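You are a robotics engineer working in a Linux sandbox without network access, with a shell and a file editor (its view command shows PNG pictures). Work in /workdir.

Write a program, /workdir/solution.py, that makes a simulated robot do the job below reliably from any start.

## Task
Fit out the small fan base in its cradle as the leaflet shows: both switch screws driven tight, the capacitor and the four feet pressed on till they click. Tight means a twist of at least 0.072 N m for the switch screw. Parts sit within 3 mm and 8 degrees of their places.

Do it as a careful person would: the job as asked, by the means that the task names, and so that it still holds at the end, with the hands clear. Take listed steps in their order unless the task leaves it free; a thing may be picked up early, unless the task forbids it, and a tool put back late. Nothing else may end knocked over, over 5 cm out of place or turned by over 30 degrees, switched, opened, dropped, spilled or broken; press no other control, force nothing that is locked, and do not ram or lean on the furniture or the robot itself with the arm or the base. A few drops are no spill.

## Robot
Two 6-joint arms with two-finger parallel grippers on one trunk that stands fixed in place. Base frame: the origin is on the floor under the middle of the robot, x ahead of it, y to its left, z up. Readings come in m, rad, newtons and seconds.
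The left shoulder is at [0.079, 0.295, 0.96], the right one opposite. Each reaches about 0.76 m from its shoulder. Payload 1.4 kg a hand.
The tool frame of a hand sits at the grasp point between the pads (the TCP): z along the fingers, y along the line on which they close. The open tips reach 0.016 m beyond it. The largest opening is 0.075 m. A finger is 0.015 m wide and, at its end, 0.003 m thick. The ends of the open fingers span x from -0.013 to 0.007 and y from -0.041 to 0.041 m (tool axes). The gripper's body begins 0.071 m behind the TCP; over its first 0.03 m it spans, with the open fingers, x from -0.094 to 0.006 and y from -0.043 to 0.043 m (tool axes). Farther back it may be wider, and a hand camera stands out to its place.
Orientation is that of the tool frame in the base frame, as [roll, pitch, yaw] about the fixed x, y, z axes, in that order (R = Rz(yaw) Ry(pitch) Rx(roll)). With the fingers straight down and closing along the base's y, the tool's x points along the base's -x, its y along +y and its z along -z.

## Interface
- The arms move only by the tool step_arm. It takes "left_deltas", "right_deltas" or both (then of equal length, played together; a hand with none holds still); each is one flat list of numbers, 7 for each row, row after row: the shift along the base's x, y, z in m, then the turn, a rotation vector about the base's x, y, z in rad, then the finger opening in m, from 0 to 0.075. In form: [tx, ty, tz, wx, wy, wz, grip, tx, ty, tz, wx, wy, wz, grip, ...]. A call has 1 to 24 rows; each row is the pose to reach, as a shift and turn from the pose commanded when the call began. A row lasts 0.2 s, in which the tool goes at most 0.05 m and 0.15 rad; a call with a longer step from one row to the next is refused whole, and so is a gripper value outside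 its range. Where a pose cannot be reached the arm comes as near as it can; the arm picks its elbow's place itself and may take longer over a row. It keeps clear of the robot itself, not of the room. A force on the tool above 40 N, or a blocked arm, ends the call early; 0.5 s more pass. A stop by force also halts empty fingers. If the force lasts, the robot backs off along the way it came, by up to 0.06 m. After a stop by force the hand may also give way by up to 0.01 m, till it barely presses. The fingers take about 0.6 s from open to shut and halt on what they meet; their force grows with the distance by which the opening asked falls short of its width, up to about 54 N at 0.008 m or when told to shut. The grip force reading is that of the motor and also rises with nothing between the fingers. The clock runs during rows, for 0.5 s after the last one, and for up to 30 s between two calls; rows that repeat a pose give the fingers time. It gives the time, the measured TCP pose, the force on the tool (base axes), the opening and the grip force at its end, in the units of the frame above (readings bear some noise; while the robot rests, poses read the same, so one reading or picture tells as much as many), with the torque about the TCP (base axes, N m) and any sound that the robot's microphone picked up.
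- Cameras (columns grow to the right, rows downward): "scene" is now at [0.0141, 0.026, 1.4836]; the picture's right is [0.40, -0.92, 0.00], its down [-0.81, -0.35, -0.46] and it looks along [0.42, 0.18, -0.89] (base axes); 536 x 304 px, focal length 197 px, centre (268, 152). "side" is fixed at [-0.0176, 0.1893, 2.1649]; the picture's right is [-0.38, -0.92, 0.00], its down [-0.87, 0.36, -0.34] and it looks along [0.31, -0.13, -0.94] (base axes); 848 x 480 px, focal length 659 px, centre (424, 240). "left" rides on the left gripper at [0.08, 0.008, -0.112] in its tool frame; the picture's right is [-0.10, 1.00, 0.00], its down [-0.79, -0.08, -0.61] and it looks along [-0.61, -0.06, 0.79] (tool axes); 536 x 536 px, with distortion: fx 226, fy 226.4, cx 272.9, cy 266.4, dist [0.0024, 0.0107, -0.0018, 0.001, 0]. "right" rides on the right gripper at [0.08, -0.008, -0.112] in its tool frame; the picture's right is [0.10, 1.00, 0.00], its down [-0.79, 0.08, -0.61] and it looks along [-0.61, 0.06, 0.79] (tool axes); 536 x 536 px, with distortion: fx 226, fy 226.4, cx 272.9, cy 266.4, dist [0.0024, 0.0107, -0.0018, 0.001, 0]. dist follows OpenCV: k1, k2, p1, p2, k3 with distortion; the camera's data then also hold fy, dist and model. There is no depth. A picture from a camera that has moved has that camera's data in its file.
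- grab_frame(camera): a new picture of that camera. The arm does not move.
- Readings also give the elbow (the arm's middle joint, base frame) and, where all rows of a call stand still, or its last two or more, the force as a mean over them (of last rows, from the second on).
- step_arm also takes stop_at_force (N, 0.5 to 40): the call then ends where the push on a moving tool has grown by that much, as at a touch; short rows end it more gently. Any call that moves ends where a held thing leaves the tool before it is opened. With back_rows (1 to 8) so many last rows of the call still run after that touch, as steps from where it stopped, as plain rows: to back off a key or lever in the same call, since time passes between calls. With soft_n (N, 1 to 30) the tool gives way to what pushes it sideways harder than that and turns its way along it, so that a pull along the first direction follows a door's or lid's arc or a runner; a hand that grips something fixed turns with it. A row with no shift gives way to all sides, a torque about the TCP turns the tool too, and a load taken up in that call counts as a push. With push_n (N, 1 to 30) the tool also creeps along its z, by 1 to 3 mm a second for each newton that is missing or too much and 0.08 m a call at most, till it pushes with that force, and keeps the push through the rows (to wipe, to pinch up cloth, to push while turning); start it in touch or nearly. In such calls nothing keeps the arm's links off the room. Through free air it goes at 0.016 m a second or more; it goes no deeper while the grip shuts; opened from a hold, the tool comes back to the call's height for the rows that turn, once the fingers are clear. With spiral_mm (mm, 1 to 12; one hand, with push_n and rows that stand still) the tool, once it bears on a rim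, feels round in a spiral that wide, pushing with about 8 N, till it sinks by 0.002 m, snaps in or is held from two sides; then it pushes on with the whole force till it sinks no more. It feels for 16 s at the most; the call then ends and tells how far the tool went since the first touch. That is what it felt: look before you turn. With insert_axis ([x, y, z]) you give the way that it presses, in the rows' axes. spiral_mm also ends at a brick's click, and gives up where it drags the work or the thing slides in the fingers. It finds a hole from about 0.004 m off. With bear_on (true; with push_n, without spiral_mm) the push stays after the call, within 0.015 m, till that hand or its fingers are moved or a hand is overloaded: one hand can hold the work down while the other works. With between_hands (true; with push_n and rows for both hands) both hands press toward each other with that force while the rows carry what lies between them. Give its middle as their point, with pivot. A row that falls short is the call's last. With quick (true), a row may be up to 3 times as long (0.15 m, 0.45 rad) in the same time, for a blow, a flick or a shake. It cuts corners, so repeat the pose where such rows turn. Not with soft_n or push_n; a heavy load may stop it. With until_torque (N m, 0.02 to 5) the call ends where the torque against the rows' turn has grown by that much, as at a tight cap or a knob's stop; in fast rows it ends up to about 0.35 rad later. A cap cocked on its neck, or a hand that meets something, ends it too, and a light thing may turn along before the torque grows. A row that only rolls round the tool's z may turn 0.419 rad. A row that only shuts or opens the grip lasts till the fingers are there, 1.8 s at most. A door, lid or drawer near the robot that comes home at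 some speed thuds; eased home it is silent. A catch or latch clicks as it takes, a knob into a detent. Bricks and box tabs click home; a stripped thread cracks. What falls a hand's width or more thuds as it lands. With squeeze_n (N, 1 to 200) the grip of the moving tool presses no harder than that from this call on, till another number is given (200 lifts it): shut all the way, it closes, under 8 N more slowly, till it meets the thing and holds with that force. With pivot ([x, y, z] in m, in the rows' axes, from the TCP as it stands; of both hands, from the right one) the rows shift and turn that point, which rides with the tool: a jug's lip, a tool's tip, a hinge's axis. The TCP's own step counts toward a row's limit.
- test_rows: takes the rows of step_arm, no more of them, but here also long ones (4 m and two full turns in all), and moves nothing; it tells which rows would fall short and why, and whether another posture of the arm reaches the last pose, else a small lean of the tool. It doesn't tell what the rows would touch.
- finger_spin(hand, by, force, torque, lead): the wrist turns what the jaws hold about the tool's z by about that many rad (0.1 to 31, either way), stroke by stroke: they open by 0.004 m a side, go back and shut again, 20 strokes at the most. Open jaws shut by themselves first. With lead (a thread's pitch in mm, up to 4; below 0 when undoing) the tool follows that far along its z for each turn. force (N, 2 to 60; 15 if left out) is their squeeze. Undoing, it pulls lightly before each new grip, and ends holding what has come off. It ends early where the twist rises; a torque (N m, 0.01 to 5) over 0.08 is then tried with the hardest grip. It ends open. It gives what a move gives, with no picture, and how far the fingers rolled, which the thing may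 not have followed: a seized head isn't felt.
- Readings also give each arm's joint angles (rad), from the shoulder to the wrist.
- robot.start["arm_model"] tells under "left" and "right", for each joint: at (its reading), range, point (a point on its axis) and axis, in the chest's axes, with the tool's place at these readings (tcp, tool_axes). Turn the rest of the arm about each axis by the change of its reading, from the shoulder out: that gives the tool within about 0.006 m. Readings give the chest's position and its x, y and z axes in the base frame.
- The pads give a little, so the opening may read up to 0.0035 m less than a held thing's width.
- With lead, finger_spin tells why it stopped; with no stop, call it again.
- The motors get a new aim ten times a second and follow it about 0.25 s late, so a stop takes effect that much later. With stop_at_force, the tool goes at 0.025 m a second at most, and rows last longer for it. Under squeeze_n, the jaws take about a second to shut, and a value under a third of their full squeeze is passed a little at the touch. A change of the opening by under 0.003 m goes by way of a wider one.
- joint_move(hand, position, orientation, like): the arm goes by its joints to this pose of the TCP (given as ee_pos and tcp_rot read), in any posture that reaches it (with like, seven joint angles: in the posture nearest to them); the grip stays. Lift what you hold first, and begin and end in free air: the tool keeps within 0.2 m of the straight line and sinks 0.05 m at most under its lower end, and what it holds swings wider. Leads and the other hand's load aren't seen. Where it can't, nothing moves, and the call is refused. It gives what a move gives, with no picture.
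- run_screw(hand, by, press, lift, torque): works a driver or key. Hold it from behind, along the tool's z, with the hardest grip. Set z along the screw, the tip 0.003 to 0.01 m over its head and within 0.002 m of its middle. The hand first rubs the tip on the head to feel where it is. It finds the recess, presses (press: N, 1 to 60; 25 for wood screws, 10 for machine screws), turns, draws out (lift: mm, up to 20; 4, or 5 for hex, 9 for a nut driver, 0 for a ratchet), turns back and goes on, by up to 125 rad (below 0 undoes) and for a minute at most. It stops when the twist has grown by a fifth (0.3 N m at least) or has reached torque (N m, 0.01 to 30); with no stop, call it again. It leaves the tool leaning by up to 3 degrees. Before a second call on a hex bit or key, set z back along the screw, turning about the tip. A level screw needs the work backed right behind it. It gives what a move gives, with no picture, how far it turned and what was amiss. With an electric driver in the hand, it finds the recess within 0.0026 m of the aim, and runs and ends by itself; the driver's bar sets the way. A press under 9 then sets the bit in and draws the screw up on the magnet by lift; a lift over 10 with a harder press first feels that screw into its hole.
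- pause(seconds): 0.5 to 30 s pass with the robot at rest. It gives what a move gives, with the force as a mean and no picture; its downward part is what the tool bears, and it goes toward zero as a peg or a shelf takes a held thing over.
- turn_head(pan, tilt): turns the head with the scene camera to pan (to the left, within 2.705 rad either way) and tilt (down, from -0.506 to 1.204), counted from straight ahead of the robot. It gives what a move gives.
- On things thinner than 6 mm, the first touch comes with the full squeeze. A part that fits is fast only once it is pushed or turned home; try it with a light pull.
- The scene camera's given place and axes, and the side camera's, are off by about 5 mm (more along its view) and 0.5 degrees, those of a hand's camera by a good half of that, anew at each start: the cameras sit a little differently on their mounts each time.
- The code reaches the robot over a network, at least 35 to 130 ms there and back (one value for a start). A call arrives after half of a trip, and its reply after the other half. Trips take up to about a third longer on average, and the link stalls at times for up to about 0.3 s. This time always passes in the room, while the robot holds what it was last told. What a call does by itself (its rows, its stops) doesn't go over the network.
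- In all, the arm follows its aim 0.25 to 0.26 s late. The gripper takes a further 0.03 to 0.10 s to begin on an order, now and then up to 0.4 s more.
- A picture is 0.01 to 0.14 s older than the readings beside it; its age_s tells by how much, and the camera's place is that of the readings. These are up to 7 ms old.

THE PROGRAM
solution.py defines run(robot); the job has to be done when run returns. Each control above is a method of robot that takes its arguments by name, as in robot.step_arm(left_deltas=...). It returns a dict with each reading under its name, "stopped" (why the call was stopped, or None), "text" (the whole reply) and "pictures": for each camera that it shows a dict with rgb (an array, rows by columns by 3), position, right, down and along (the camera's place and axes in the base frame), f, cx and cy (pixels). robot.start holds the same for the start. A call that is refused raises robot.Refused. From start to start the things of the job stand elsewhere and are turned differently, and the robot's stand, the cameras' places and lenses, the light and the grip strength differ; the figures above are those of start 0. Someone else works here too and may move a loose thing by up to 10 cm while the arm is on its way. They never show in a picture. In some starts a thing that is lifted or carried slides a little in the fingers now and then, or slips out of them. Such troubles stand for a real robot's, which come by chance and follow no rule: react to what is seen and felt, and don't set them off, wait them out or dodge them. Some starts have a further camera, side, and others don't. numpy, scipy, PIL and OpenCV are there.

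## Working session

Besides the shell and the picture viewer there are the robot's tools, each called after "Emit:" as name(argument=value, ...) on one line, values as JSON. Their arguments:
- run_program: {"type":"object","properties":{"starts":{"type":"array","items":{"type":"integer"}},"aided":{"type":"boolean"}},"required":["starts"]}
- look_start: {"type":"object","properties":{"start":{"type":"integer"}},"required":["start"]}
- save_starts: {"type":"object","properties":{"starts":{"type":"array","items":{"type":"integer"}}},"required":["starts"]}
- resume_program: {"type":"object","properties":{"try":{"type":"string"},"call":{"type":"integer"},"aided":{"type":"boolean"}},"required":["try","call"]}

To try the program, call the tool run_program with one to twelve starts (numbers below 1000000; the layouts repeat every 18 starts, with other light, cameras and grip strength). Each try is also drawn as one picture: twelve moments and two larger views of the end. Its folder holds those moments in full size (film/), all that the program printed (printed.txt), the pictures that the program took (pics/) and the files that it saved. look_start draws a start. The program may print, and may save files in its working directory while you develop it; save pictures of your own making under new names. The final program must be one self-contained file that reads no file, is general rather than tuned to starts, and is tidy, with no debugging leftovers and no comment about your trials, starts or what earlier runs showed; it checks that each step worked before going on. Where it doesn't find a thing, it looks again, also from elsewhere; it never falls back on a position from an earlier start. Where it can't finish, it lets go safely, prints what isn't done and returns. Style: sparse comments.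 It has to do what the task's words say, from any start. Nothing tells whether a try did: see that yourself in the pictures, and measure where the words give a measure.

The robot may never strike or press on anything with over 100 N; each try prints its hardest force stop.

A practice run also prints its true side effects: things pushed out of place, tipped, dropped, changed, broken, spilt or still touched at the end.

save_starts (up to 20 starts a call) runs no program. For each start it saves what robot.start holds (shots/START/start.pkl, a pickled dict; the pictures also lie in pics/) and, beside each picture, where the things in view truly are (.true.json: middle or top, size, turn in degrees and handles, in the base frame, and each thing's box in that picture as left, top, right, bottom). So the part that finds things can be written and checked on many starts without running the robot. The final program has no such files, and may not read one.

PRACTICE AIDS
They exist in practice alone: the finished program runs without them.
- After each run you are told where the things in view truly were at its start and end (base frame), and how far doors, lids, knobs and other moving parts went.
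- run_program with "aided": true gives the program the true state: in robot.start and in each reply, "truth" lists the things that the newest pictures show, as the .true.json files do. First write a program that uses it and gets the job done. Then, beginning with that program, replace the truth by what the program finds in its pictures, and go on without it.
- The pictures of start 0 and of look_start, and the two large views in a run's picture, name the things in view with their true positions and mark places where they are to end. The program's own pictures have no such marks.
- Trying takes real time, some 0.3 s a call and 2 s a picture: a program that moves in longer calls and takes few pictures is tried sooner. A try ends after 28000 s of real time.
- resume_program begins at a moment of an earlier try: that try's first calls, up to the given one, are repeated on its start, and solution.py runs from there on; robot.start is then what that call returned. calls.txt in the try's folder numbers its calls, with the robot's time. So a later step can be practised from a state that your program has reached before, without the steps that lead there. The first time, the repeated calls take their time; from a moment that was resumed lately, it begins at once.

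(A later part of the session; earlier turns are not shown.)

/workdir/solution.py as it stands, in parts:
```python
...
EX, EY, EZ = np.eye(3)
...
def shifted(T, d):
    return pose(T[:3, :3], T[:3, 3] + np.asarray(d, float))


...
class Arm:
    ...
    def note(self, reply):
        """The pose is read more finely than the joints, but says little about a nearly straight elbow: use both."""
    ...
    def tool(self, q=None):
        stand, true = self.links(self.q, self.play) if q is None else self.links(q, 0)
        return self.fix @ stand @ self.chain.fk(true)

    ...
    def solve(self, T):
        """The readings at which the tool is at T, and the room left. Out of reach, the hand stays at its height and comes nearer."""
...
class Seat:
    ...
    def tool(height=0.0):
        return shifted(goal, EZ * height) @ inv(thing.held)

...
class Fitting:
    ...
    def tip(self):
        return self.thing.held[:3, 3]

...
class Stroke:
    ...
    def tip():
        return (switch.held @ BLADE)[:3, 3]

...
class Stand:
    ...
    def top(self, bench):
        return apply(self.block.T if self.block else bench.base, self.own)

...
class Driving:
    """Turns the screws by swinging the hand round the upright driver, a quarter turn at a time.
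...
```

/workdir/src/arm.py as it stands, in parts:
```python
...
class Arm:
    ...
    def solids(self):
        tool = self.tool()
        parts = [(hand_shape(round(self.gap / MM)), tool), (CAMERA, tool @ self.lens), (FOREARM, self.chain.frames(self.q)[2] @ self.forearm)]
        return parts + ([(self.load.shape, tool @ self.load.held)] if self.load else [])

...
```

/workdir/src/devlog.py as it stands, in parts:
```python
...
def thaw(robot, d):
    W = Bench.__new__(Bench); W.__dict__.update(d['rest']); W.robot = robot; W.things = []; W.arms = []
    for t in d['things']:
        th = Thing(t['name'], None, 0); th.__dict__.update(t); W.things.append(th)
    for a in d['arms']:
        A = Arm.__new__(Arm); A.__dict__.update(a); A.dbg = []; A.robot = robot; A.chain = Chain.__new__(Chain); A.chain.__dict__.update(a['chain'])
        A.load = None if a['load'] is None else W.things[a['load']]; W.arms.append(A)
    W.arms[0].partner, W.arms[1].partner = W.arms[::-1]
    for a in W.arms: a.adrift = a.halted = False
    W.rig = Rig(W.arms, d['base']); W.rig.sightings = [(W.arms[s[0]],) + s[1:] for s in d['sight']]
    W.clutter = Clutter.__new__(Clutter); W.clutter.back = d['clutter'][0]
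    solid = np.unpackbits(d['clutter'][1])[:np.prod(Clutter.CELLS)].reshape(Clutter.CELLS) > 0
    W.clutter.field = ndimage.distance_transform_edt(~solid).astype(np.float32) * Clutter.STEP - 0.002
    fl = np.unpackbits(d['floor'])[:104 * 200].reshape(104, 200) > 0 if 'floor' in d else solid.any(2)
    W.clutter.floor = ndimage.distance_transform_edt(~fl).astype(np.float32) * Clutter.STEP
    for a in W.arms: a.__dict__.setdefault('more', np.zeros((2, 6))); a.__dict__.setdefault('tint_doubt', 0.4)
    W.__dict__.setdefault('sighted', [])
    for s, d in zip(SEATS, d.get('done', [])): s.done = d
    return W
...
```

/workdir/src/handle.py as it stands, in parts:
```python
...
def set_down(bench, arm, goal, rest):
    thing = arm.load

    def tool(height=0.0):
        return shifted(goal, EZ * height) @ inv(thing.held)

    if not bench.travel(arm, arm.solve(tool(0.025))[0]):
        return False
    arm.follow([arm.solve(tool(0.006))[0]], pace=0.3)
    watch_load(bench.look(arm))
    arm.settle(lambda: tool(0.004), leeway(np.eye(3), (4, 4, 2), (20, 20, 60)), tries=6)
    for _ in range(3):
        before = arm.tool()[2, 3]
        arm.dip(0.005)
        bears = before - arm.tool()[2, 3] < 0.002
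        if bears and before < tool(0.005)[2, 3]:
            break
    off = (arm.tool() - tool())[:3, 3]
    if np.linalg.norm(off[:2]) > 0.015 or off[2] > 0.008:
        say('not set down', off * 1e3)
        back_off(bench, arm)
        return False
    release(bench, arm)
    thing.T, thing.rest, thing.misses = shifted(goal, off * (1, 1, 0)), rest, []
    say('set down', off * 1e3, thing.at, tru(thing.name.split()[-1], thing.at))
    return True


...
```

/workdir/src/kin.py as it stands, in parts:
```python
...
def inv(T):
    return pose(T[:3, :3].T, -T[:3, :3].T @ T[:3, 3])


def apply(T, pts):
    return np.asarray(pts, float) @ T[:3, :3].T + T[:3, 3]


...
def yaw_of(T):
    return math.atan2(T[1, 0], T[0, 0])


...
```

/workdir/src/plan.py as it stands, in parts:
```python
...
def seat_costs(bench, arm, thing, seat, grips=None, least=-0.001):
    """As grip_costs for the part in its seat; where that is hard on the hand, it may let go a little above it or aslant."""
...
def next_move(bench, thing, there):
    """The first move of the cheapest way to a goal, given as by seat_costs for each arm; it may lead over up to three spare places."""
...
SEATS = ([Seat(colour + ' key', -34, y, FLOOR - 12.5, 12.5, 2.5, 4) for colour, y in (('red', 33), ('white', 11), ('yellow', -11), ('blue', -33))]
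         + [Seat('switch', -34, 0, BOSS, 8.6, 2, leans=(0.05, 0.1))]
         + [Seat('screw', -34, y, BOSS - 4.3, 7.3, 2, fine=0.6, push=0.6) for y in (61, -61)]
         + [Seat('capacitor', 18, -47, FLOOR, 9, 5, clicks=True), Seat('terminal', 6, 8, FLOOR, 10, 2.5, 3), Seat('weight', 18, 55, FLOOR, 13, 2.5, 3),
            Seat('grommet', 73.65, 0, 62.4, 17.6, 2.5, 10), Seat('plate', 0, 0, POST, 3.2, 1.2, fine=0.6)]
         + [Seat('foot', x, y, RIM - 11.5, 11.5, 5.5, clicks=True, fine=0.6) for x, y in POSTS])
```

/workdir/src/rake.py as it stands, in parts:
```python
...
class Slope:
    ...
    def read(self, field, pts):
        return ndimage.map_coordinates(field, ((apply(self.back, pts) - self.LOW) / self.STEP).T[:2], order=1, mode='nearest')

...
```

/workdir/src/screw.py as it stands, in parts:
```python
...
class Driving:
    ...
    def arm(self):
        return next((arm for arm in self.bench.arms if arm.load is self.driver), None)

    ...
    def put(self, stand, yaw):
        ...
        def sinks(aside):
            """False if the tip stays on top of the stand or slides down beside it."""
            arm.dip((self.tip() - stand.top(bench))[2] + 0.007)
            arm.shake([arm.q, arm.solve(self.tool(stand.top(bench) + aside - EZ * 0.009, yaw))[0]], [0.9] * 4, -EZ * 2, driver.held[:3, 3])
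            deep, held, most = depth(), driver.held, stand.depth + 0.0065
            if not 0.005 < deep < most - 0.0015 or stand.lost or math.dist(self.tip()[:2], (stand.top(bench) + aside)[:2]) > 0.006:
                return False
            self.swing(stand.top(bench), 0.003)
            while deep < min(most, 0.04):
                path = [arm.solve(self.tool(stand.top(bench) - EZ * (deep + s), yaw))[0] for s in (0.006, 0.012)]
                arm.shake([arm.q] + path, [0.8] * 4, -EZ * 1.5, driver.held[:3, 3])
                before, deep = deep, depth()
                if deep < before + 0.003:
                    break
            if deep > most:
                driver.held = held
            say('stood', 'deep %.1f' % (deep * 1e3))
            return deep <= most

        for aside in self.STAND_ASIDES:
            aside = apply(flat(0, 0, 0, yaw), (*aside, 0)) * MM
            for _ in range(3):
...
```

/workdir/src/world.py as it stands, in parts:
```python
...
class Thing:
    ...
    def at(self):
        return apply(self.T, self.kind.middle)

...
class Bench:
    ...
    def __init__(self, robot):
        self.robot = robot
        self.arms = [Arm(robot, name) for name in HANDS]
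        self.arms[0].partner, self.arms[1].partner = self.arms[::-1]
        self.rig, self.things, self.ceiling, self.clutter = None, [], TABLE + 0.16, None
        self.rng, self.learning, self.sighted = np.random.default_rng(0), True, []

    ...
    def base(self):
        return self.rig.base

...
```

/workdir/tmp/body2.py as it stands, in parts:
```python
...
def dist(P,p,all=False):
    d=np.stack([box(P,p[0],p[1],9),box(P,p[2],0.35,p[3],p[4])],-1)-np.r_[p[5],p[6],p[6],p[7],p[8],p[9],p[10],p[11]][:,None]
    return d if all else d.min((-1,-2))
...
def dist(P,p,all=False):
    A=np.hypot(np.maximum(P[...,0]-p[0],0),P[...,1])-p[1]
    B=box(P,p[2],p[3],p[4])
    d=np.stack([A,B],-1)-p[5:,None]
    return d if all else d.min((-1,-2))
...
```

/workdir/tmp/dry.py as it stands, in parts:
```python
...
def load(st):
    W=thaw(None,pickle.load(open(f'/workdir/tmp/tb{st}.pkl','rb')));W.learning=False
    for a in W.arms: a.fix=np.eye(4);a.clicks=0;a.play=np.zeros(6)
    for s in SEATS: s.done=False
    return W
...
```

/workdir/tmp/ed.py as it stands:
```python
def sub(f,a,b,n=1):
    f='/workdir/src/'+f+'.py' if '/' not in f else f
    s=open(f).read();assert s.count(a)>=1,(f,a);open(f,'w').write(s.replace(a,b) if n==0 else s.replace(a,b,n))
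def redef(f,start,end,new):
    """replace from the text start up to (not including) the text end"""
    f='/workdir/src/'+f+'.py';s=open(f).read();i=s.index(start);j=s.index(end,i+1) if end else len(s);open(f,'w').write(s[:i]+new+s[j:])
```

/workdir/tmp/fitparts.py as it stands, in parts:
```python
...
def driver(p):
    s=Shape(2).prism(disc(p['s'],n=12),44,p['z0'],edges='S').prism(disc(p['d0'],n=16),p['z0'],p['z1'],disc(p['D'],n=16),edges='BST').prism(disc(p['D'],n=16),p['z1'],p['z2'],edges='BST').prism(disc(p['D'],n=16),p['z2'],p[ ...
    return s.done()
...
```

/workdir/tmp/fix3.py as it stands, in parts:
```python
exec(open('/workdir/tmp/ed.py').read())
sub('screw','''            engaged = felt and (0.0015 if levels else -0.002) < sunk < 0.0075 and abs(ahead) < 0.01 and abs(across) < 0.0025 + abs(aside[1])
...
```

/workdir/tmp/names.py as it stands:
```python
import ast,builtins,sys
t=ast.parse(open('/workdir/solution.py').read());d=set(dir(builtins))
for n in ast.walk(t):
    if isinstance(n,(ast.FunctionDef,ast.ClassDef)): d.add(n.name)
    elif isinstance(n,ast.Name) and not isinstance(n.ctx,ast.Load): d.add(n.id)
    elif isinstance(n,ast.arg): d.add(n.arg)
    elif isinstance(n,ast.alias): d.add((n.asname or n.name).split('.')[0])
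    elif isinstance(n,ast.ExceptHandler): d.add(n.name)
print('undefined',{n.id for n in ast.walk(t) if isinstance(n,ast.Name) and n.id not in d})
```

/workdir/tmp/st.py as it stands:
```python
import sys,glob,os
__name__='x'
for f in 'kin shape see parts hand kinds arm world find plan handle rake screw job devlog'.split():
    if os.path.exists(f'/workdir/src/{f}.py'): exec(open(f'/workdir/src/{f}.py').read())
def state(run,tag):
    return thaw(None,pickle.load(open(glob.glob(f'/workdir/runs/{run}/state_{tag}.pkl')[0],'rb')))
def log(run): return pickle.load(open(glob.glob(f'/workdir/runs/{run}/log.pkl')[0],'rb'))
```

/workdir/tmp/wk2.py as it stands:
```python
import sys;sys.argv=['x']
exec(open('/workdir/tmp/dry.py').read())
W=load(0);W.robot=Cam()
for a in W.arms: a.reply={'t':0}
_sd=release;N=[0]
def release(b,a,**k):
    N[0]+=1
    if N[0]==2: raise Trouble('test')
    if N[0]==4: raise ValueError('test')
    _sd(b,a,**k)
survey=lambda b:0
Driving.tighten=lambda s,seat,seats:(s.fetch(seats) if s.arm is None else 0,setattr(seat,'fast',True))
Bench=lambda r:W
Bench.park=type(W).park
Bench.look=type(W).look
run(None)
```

```bash
cd /workdir; python - <<'E'
import pickle,numpy as np
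L=pickle.load(open('/workdir/runs/037_start169/log.pkl','rb'))['calls']
for i in (10,20,30,2436,2450):
    seen=[t for j in range(i,i+10) for t in L[j][2].get('truth') or [] if 'centre' in t and np.hypot(t['centre'][0]-0.456,t['centre'][1])<0.07]
    print(i,{(t['name'],tuple(t['centre']),t['tilt'],tuple(t.get('size',()))) for t in seen})
E
python - <<'E'
exec(open('/workdir/tmp/st.py').read())
W=state('037_start169','11')
np.set_printoptions(precision=3)
print([(t.name,t.at) for t in W.things if t.T is not None and math.dist(t.at[:2],(0.456,0))<0.1], W.base[:3,3], yaw_of(W.base), apply(inv(W.base),(0.456,0,0.74)))
E
ls runs/037_start169/pics | awk -F_ '$1+0>0' | sort -n | grep png | awk -v n=$(python -c "
import pickle;L=pickle.load(open('/workdir/runs/037_start169/log.pkl','rb'))['calls'];print(sum(c[0]=='grab_frame' for c in L[:2437]))") 'NR==n'; sed -n 1,62p src/plan.py | sed -n '/def spare_places/,$p'; cat tmp/wk2.out | tail -5
```

```text
10 {('yellow piano key', (0.405, 0.006, 0.753), 0, (0.019, 0.023, 0.026)), ('piano switch', (0.457, 0.027, 0.751), 0, (0.138, 0.028, 0.022))}
20 {('yellow piano key', (0.405, 0.006, 0.753), 0, (0.019, 0.023, 0.026)), ('piano switch', (0.457, 0.027, 0.751), 0, (0.138, 0.028, 0.022))}
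30 {('yellow piano key', (0.405, 0.006, 0.753), 0, (0.019, 0.023, 0.026)), ('piano switch', (0.457, 0.027, 0.751), 0, (0.138, 0.028, 0.022))}
2436 {('run capacitor', (0.455, -0.001, 0.765), 1, (0.064, 0.024, 0.027)), ('push-in foot', (0.434, -0.027, 0.753), 175, (0.02, 0.02, 0.024)), ('push-in foot', (0.433, -0.027, 0.752), 179, (0.02, 0.02, 0.024)), ('push-in foot', (0.433, -0.027, 0.752), 180, (0.02, 0.02, 0.024)), ('push-in foot', (0.434, -0.027, 0.752), 178, (0.02, 0.02, 0.024)), ('push-in foot', (0.433, -0.028, 0.752), 178, (0.02, 0.02, 0.024)), ('run capacitor', (0.455, -0.002, 0.765), 1, (0.064, 0.024, 0.027)), ('run capacitor', (0.456, 0.0, 0.765), 1, (0.064, 0.024, 0.027)), ('push-in foot', (0.433, -0.027, 0.752), 178, (0.02, 0.02, 0.024)), ('run capacitor', (0.442, 0.024, 0.752), 124, (0.064, 0.024, 0.027)), ('push-in foot', (0.434, -0.027, 0.752), 179, (0.02, 0.02, 0.024)), ('push-in foot', (0.433, -0.028, 0.752), 179, (0.02, 0.02, 0.024))}
2450 {('run capacitor', (0.447, 0.012, 0.752), 78, (0.064, 0.024, 0.027)), ('run capacitor', (0.442, 0.024, 0.752), 124, (0.064, 0.024, 0.027)), ('push-in foot', (0.433, -0.027, 0.752), 180, (0.02, 0.02, 0.024))}
[('terminal', array([ 0.503, -0.064,  0.747])), ('foot', array([ 0.448, -0.08 ,  0.752]))] [0.606 0.143 0.74 ] 0.005504195829720186 [-0.151 -0.142  0.   ]
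2512_right.png
def spare_places(bench, thing, rests):
    """For each way to lie, free places within easy reach of the left arm, of the right arm and of both, as (rest, pose)."""
    step, size = 0.005, (70, 142)
    local = np.indices((*size, 1)).reshape(3, -1).T * step + (bench.front - 0.01, -0.39, 0)
    grid = apply(bench.base, local)
    outlines = [ConvexHull(apply(T, shape.hull)[:, :2]).equations for shape, T in bench.solids() if T is not thing.T]
    edge = (local[:, 0] - bench.front + 0.012) / 2
    free = np.min([edge, bench.clutter.bare(grid) + 0.005] + [(grid[:, :2] @ e[:, :2].T + e[:, 2]).max(1) for e in outlines], 0)
    away = [np.linalg.norm(grid[:, :2] - arm.root[:2], axis=1) for arm in bench.arms]
    for index, rest in rests:
        for yaw in thing.kind.yaws(rest, math.pi / 6):
            cells = np.round(apply(flat(0, 0, 0, yaw) @ rest, thing.shape.skin)[:, :2] / step).astype(int)
            covered = np.zeros(2 * abs(cells).max(0) + 1, bool)
            covered[tuple((cells + abs(cells).max(0)).T)] = True
            spare = ndimage.minimum_filter(free.reshape(size), footprint=covered, mode='constant').ravel()
            cramped = 5 * np.maximum(0, 0.035 - spare) + 10 * (spare < 0.008)
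            for k in {(score + cramped).argmin() for score in (abs(away[0] - 0.38), abs(away[1] - 0.38), np.maximum(*away))}:
                if spare[k] > 0.008:
                    yield index, bench.base @ flat(*local[k], yaw) @ rest
69 0s  regauge share 0.00 n 53 [  11.     0.     3.2    0.  -600.    -0. ]
72 0s  aim 0.0 q2 0.96 [-0.  0. 16.] aside [0. 0.]
73 0s  dip [-0.09 -0.08 -0.  ] xyz [-0.   0.   6.5] base 0.00 
74 0s  shaken [-0.05 -0.04 -0.  ] xyz [-0.   0.   1.5] base 0.00 
74 0s IN yellow key attempt 0
```

```bash
cd /workdir; cat > tmp/fix4.py <<'E'
exec(open('/workdir/tmp/ed.py').read())
sub('world',"self.rng, self.learning, self.sighted = np.random.default_rng(0), True, []","self.rng, self.learning, self.sighted, self.blocked = np.random.default_rng(0), True, [], []")
sub('plan',"for shape, T in bench.solids() if T is not thing.T]\n    edge","for shape, T in bench.solids() + bench.blocked[-3:] if T is not thing.T]\n    edge")
sub('handle',"""        say('not set down', off * 1e3)
""","""        say('not set down', off * 1e3)
        bench.blocked.append((thing.shape, goal))
""")
sub('devlog',"W.__dict__.setdefault('sighted', [])","W.__dict__.setdefault('sighted', []); W.__dict__.setdefault('blocked', [])")
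E
python tmp/fix4.py; cat > tmp/t1.py <<'E'
exec(open('/workdir/tmp/st.py').read())
np.set_printoptions(precision=3)
W=state('037_start169','11')
cap=next(t for t in W.things if t.name=='capacitor')
for a in W.arms: a.fix=np.eye(4)
for k in range(3):
    m=next_move(W,cap,[seat_costs(W,a,cap,SEATS[7]) for a in W.arms])
    goal=m.put@inv(m.G);print(m.arm.name,round(float(m.cost),1),m.rest,goal[:3,3])
    W.blocked.append((cap.shape,goal))
E
python tmp/t1.py; tail -4 tmp/wk2.out | cut -c1-200; cat src/arm.py | sed -n 95,200p
```

```text
right 4.2 0 [0.45  0.002 0.74 ]
right 5.0 0 [0.45  0.067 0.74 ]
right 4.2 0 [ 0.466 -0.138  0.74 ]
175 0s  dip [0.13 0.25 0.01] xyz [-0.1 -0.   1.3] base 0.00 
175 0s IN screw attempt 0
177 0s check screw share 0.00 n 35 base 0.00 [0. 0. 0. 0. 0. 0.] 
177 0s first right 48.0 0.1
        if true[2] < LOWEST[2] - 0.08:
            nearer = np.tile(T, (150, 1, 1))
            nearer[:, :3, 3] += np.outer(np.arange(150) * 0.002, unit(np.r_[(self.root - apply(T, self.chain.wrist_in_tool))[:2], 0]))
            options = self.reach(nearer)[0]
            true = options[np.argmax(options[:, 2] > LOWEST[2] - 0.08)]
        return 2 * true - self.links(true, 0)[1], room

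    def measure_mount(self, views):
        """The fingers in the pictures tell how the camera sits on the hand."""
        bare = [copy.copy(v) for v in views]
        for v in bare:
            v.T, v.hiders = self.lens, []
        fit = fit_edges([finger_outline(v.gap / MM) for v in bare], np.eye(4), bare, Arm.SPREAD[24:], (12, 10, 8, 6, 4, 3, 2, 1.5, 1.5))
        if fit.share > 0.5:
            blur = 9 * np.linalg.inv(fit.info + np.eye(6) * 1e2) + np.diag([0.25e-3] * 3 + [1e-3] * 3) ** 2
            A = adjoint(self.lens)
            self.sure = untwist(inv(self.lens) @ inv(fit.T) @ self.lens), A.T @ np.linalg.inv(blur) @ A

    def balls(self, gap=None):
        hand = hand_balls(round((self.grip if gap is None else gap) / MM), self.side)
        if self.load is None:
            return hand
        pts = apply(self.load.held, self.load.shape.skin)
        return np.vstack([hand, np.c_[pts, np.zeros(len(pts))]])

    def wrist_motor(self, tools):
        wrist = tools[:, :3] @ np.r_[self.chain.wrist_in_tool, 1]
        out = np.cross(tools[:, :3, 2], np.cross(EZ, wrist - self.root))
        return wrist + 0.04 * out / (np.linalg.norm(out, axis=1)[:, None] + 1e-9)

    def solids(self):
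        tool = self.tool()
        parts = [(hand_shape(round(self.gap / MM)), tool), (CAMERA, tool @ self.lens), (FOREARM, self.chain.frames(self.q)[2] @ self.forearm)]
        return parts + ([(self.load.shape, tool @ self.load.held)] if self.load else [])

    # moving

    def send(self, aims, grip=None, **options):
        """One row for each of these motor aims, and more where a step would be too long."""
        self.grip = self.grip if grip is None else float(np.clip(grip, 0, OPEN))
        if self.adrift:
            self.anchor()
        far = 2.8 if options.get('quick') else 0.95
        poses, last = [], self.sent
        for q in aims:
            T = self.chain.fk(np.clip(q, np.maximum(self.chain.lo + 0.003, LOWEST - 0.2), self.chain.hi - 0.003))
            d = untwist(inv(last) @ T)
            n = max(1, math.ceil(max(np.linalg.norm(d[:3]) / 0.05, np.linalg.norm(d[3:]) / 0.15) / far))
            poses += [between(last, T, k / n) for k in range(1, n + 1)]
            last = T
        while poses:
            rows = [np.r_[T[:3, 3] - self.sent[:3, 3], rotvec(T[:3, :3] @ self.sent[:3, :3].T), self.grip] for T in poses[:24]]
            n = next((i for i, r in enumerate(rows) if np.linalg.norm(r[3:6]) > 2.8), len(rows))
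            self.note(self.robot.step_arm(**{self.name + '_deltas': np.ravel(rows[:n]).tolist()}, **options))
            self.sent, poses = poses[n - 1], poses[n:]
            self.clicks += self.reply['text'].count('snap') - self.reply['text'].count('pop')
            self.halted = bool(self.reply['stopped']) or 'out of reach' in self.reply['text']
            if self.halted:
                self.adrift, self.partner.adrift, poses = True, True, []
            if self.load and self.gap < 0.002:
                raise Dropped('the %s has slipped out' % self.load.name)

    def friction(self, q):
        return FRICTION + (0, 0.0028 * (abs(gravity_torque(self.chain, self.chain.frames(q))[1]) - 10), 0, 0, 0, 0)

    def ease(self, q, force=(0, 0, 0), at=None):
        """The motor aim that leaves the joints at ease at q, while the tool presses with this force."""
        force = force(q) if callable(force) else force
        lever = np.zeros(3) if at is None else apply(pose(self.chain.fk(q)[:3, :3]), at)
        wrench = np.r_[force, np.cross(lever, force)] + (0, 0, 9.81 * self.load.kind.mass if self.load else 0, 0, 0, 0)
        return q + self.chain.jacobian(q).T @ wrench / STIFFNESS + SAG

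    def follow(self, path, grip=None, pace=1.0, force=(0, 0, 0), at=None, **options):
        """Along the joint path, with the friction made up for."""
        aims, last = [], self.q
        for q in path:
            d = untwist(inv(self.chain.fk(last)) @ self.chain.fk(q))
            n = max(1, math.ceil(max(np.linalg.norm(d[:3]) / 0.04, np.linalg.norm(d[3:]) / 0.125, abs(q - last).max() / 0.16) / pace))
            for k in range(1, n + 1):
                self.play = np.clip(self.play + (q - last) / n / 0.003, -1, 1)
                step = last + (q - last) * k / n
                aims.append(self.ease(step, force, at) + 0.9 * self.friction(step) * self.play * np.clip(abs(q - last) / 0.004, 0, 1))
            last = q
        self.send(aims + aims[-1:], grip, **options)
        d = untwist(inv(self.chain.fk(last)) @ self.chain.fk(self.q))
        return not self.halted and np.linalg.norm(d[:3]) < 0.025 and np.linalg.norm(d[3:]) < 0.1

    def shake(self, path, strength, force=(0, 0, 0), at=None):
        """Along the joint path while the motors rock to and fro, which frees the joints from their friction."""
        knots = np.linspace(0, len(strength) - 1, len(path))
        middle = [self.ease(np.array([np.interp(k, knots, column) for column in np.array(path).T]), force, at) for k in range(len(strength))]
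        rock = self.friction(self.q) * (1, 1, -1, 1, 1, 1)
        self.play = np.zeros(6)
        self.send([q + rock * s * (-1) ** i for i, (q, s) in enumerate(zip(middle, strength)) for _ in (0, 1)] + middle[-1:], quick=True)

    def dip(self, depth, force=0.0, at=None):
        """Lower the tool by the shoulder alone, on an arc that the other joints' friction keeps exact."""
        ease, step = self.ease(self.q, -EZ * force, at), -depth / self.chain.jacobian(self.q)[2, 1]
        self.play[1] = np.sign(step)
        aim = ease + np.eye(6)[1] * (step + 1.1 * self.friction(self.q)[1] * np.sign(step))
        self.send([(ease + aim) / 2, aim, aim])

    def pulse(self, step, more=0):
        """Move some joints by a small step, while friction keeps the others where they are."""
        before, ease = self.q, self.ease(self.q)
        kick = np.sign(step) * (BREAKAWAY + self.friction(self.q) - FRICTION + more) + step / GAIN
```

```bash
cd /workdir; python strip.py; python tmp/names.py; sed -n 1,30p solution.py; sed -n '/    def put(self/,/    def turns/p' solution.py; grep -c "#" solution.py; grep -n "#" solution.py | grep -v "# ------" | cut -c1-190; sleep 25; tail -3 tmp/wk2.out | cut -c1-200
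```

```text
3378 lines; leftovers: ['says']
defined once only: []
attributes never read: set()
long lines: 5
undefined set()
import contextlib
import copy
import functools
import itertools
import math

import numpy as np
import cv2
from scipy import ndimage
from scipy.linalg import block_diag
from scipy.spatial import ConvexHull
from scipy.spatial.distance import cdist
from scipy.spatial.transform import Rotation

EX, EY, EZ = np.eye(3)
HANDS = ('left', 'right')


def rot(v):
    return cv2.Rodrigues(np.array(v, float))[0]


def rotvec(R):
    return Rotation.from_matrix(R).as_rotvec()


def pose(R=None, p=(0, 0, 0)):
    T = np.eye(4)
    if R is not None:
        T[:3, :3] = R
    def put(self, stand, yaw):
        bench, arm, driver = self.bench, self.arm, self.driver
        self.hover(stand.top(bench), yaw, stand)

        def depth():
            self.see(stand)
            return (stand.top(bench) - self.tip())[2]

        def sinks(aside):
            """False if the tip stays on top of the stand or slides down beside it."""
            arm.dip((self.tip() - stand.top(bench))[2] + 0.007)
            arm.shake([arm.q, arm.solve(self.tool(stand.top(bench) + aside - EZ * 0.009, yaw))[0]], [0.9] * 4, -EZ * 2, driver.held[:3, 3])
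            deep, held, most = depth(), driver.held, stand.depth + 0.0065
            if not 0.005 < deep < most - 0.0015 or stand.lost or math.dist(self.tip()[:2], (stand.top(bench) + aside)[:2]) > 0.006:
                return False
            self.swing(stand.top(bench), 0.003)
            while deep < min(most, 0.04):
                path = [arm.solve(self.tool(stand.top(bench) - EZ * (deep + s), yaw))[0] for s in (0.006, 0.012)]
                arm.shake([arm.q] + path, [0.8] * 4, -EZ * 1.5, driver.held[:3, 3])
                before, deep = deep, depth()
                if deep < before + 0.003:
                    break
            if deep > most:
                driver.held = held
            return deep <= most

        for aside in self.STAND_ASIDES:
            aside = apply(flat(0, 0, 0, yaw), (*aside, 0)) * MM
            for _ in range(3):
                if self.point(lambda: stand.top(bench) + aside, yaw, 1.0, stand) < 2:
                    break
                arm.follow([arm.solve(self.tool(stand.top(bench) + EZ * z, yaw))[0] for z in (0.02, 0.008)], pace=0.3)
            if sinks(aside):
                break
            arm.follow([arm.solve(self.tool(at, yaw))[0] for at in (np.r_[self.tip()[:2], stand.top(bench)[2] + 0.005], stand.top(bench) + EZ * 0.008)], pace=0.3)
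        else:
            raise Trouble('the driver does not go into its stand')
        arm.shake([arm.q], [0.6] * 2)
        T, tool = arm.tool() @ driver.held, arm.tool()
        driver.T, driver.held, arm.load, self.stand = flat(*(stand.top(bench) - EZ * stand.depth), yaw_of(T)), None, None, stand
        arm.fingers(OPEN)
        arm.follow([arm.solve(tool @ pose(None, -EZ * s))[0] for s in (0.02, 0.04, 0.06)], pace=0.4)

    def turns(self, arm, G, seat):
26
536:# height along the tool, front and back edge of the pad, thickness
591:# log(red / green) and log(blue / green) of each colour, less those of the bench top
679:# a short pulse of the aim moves a joint by GAIN times what the pulse has beyond BREAKAWAY
716:    # errors: joint zeros, sag, gear play, the shoulder's place, the camera's place (6 each)
743:    # where the hand truly is
803:    # moving
1020:            # the wall is thinner than the gaps between the balls, so what lies across it has to pass over it
1125:    # looking
1190:        # seen edge on, the near rim and the far rim are too easily mixed up
1575:        # among the parts of the job, what is left over is shadow or lies flat
1579:        # farther out, things of the bench's own colour may stand unseen
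2592:# the far end of the switch's flange; z runs up the switch and x points away from the hand
2661:        # the way down, and then along, a little above the bench
497 0s   slide None
497 0s   depth [ -0.  -0. -21.] []
497 0s stood deep 21.0
```

```bash
cd /workdir; cat > tmp/fix5.py <<'E'
exec(open('/workdir/tmp/ed.py').read())
sub('screw',"""            if deep > most:
                driver.held = held
            say('stood', 'deep %.1f' % (deep * 1e3))
            return deep <= most
""","""            say('stood', 'deep %.1f' % (deep * 1e3))
            if not 0.01 < deep < most:
                driver.held = held
            return 0.01 < deep < most
""")
E
python tmp/fix5.py; grep -c Traceback tmp/wk2.out; grep -A8 Traceback tmp/wk2.out | cut -c1-160 | grep -E "Error|Trouble" | sort | uniq -c; grep -E "Beginning|Stopped|Not done|All parts" tmp/wk2.out; pkill -f wk2.py
python - <<'E'
s=open('/workdir/tmp/wk2.py').read()
s=s.replace("survey=lambda b:0","""survey=lambda b:0
_put=Driving.put;FL=[None]
def put(s,stand,yaw):
    FL[0]=(s,stand.top(s.bench)[2]-stand.depth)
    try: _put(s,stand,yaw)
    finally: FL[0]=None
Driving.put=put
def shake(a,path,*k):
    note(a,path[-1])
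    if FL[0] and a.load and FL[0][0].tip()[2]<FL[0][1]: note(a,a.solve(shifted(a.tool(),EZ*(FL[0][1]-FL[0][0].tip()[2])))[0])
Arm.shake=shake""")
open('/workdir/tmp/wk2.py','w').write(s)
E
cd tmp/dry; timeout 170 python ../wk2.py > ../wk2.out 2>&1; cd ../..; grep -E "stood|Beginning|Stopped|Not done|All parts|Error" tmp/wk2.out | cut -c1-160; python strip.py; python tmp/names.py; mkdir -p bak/src_038; cp src/*.py bak/src_038/; cp solution.py bak/solution_038.py
```

```text
1
      1     if N[0]==4: raise ValueError('test')
Beginning the step again: test
Beginning the step again: test
Beginning the step again: the driver does not go into its stand
Beginning the step again: the driver does not go into its stand
Beginning the step again: the driver does not go into its stand
Stopped: the driver does not go into its stand
Not done: fit the capacitor, fit the terminal, fit the weight, fit the grommet, fit the plate, fit the foot, fit the foot, fit the foot, fit the foot, tighten a screw, tighten a screw
Beginning the step again: test
    if N[0]==4: raise ValueError('test')
ValueError: test
Beginning the step again: test
191 0s stood deep 14.0
194 0s stood yaw off home 26 []
210 0s stood deep 14.0
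213 0s stood yaw off home 26 []
228 0s stood deep 40.0
231 0s stood yaw off home 0 []
All parts are fitted.
3378 lines; leftovers: ['says']
defined once only: []
attributes never read: set()
long lines: 5
undefined set()
```

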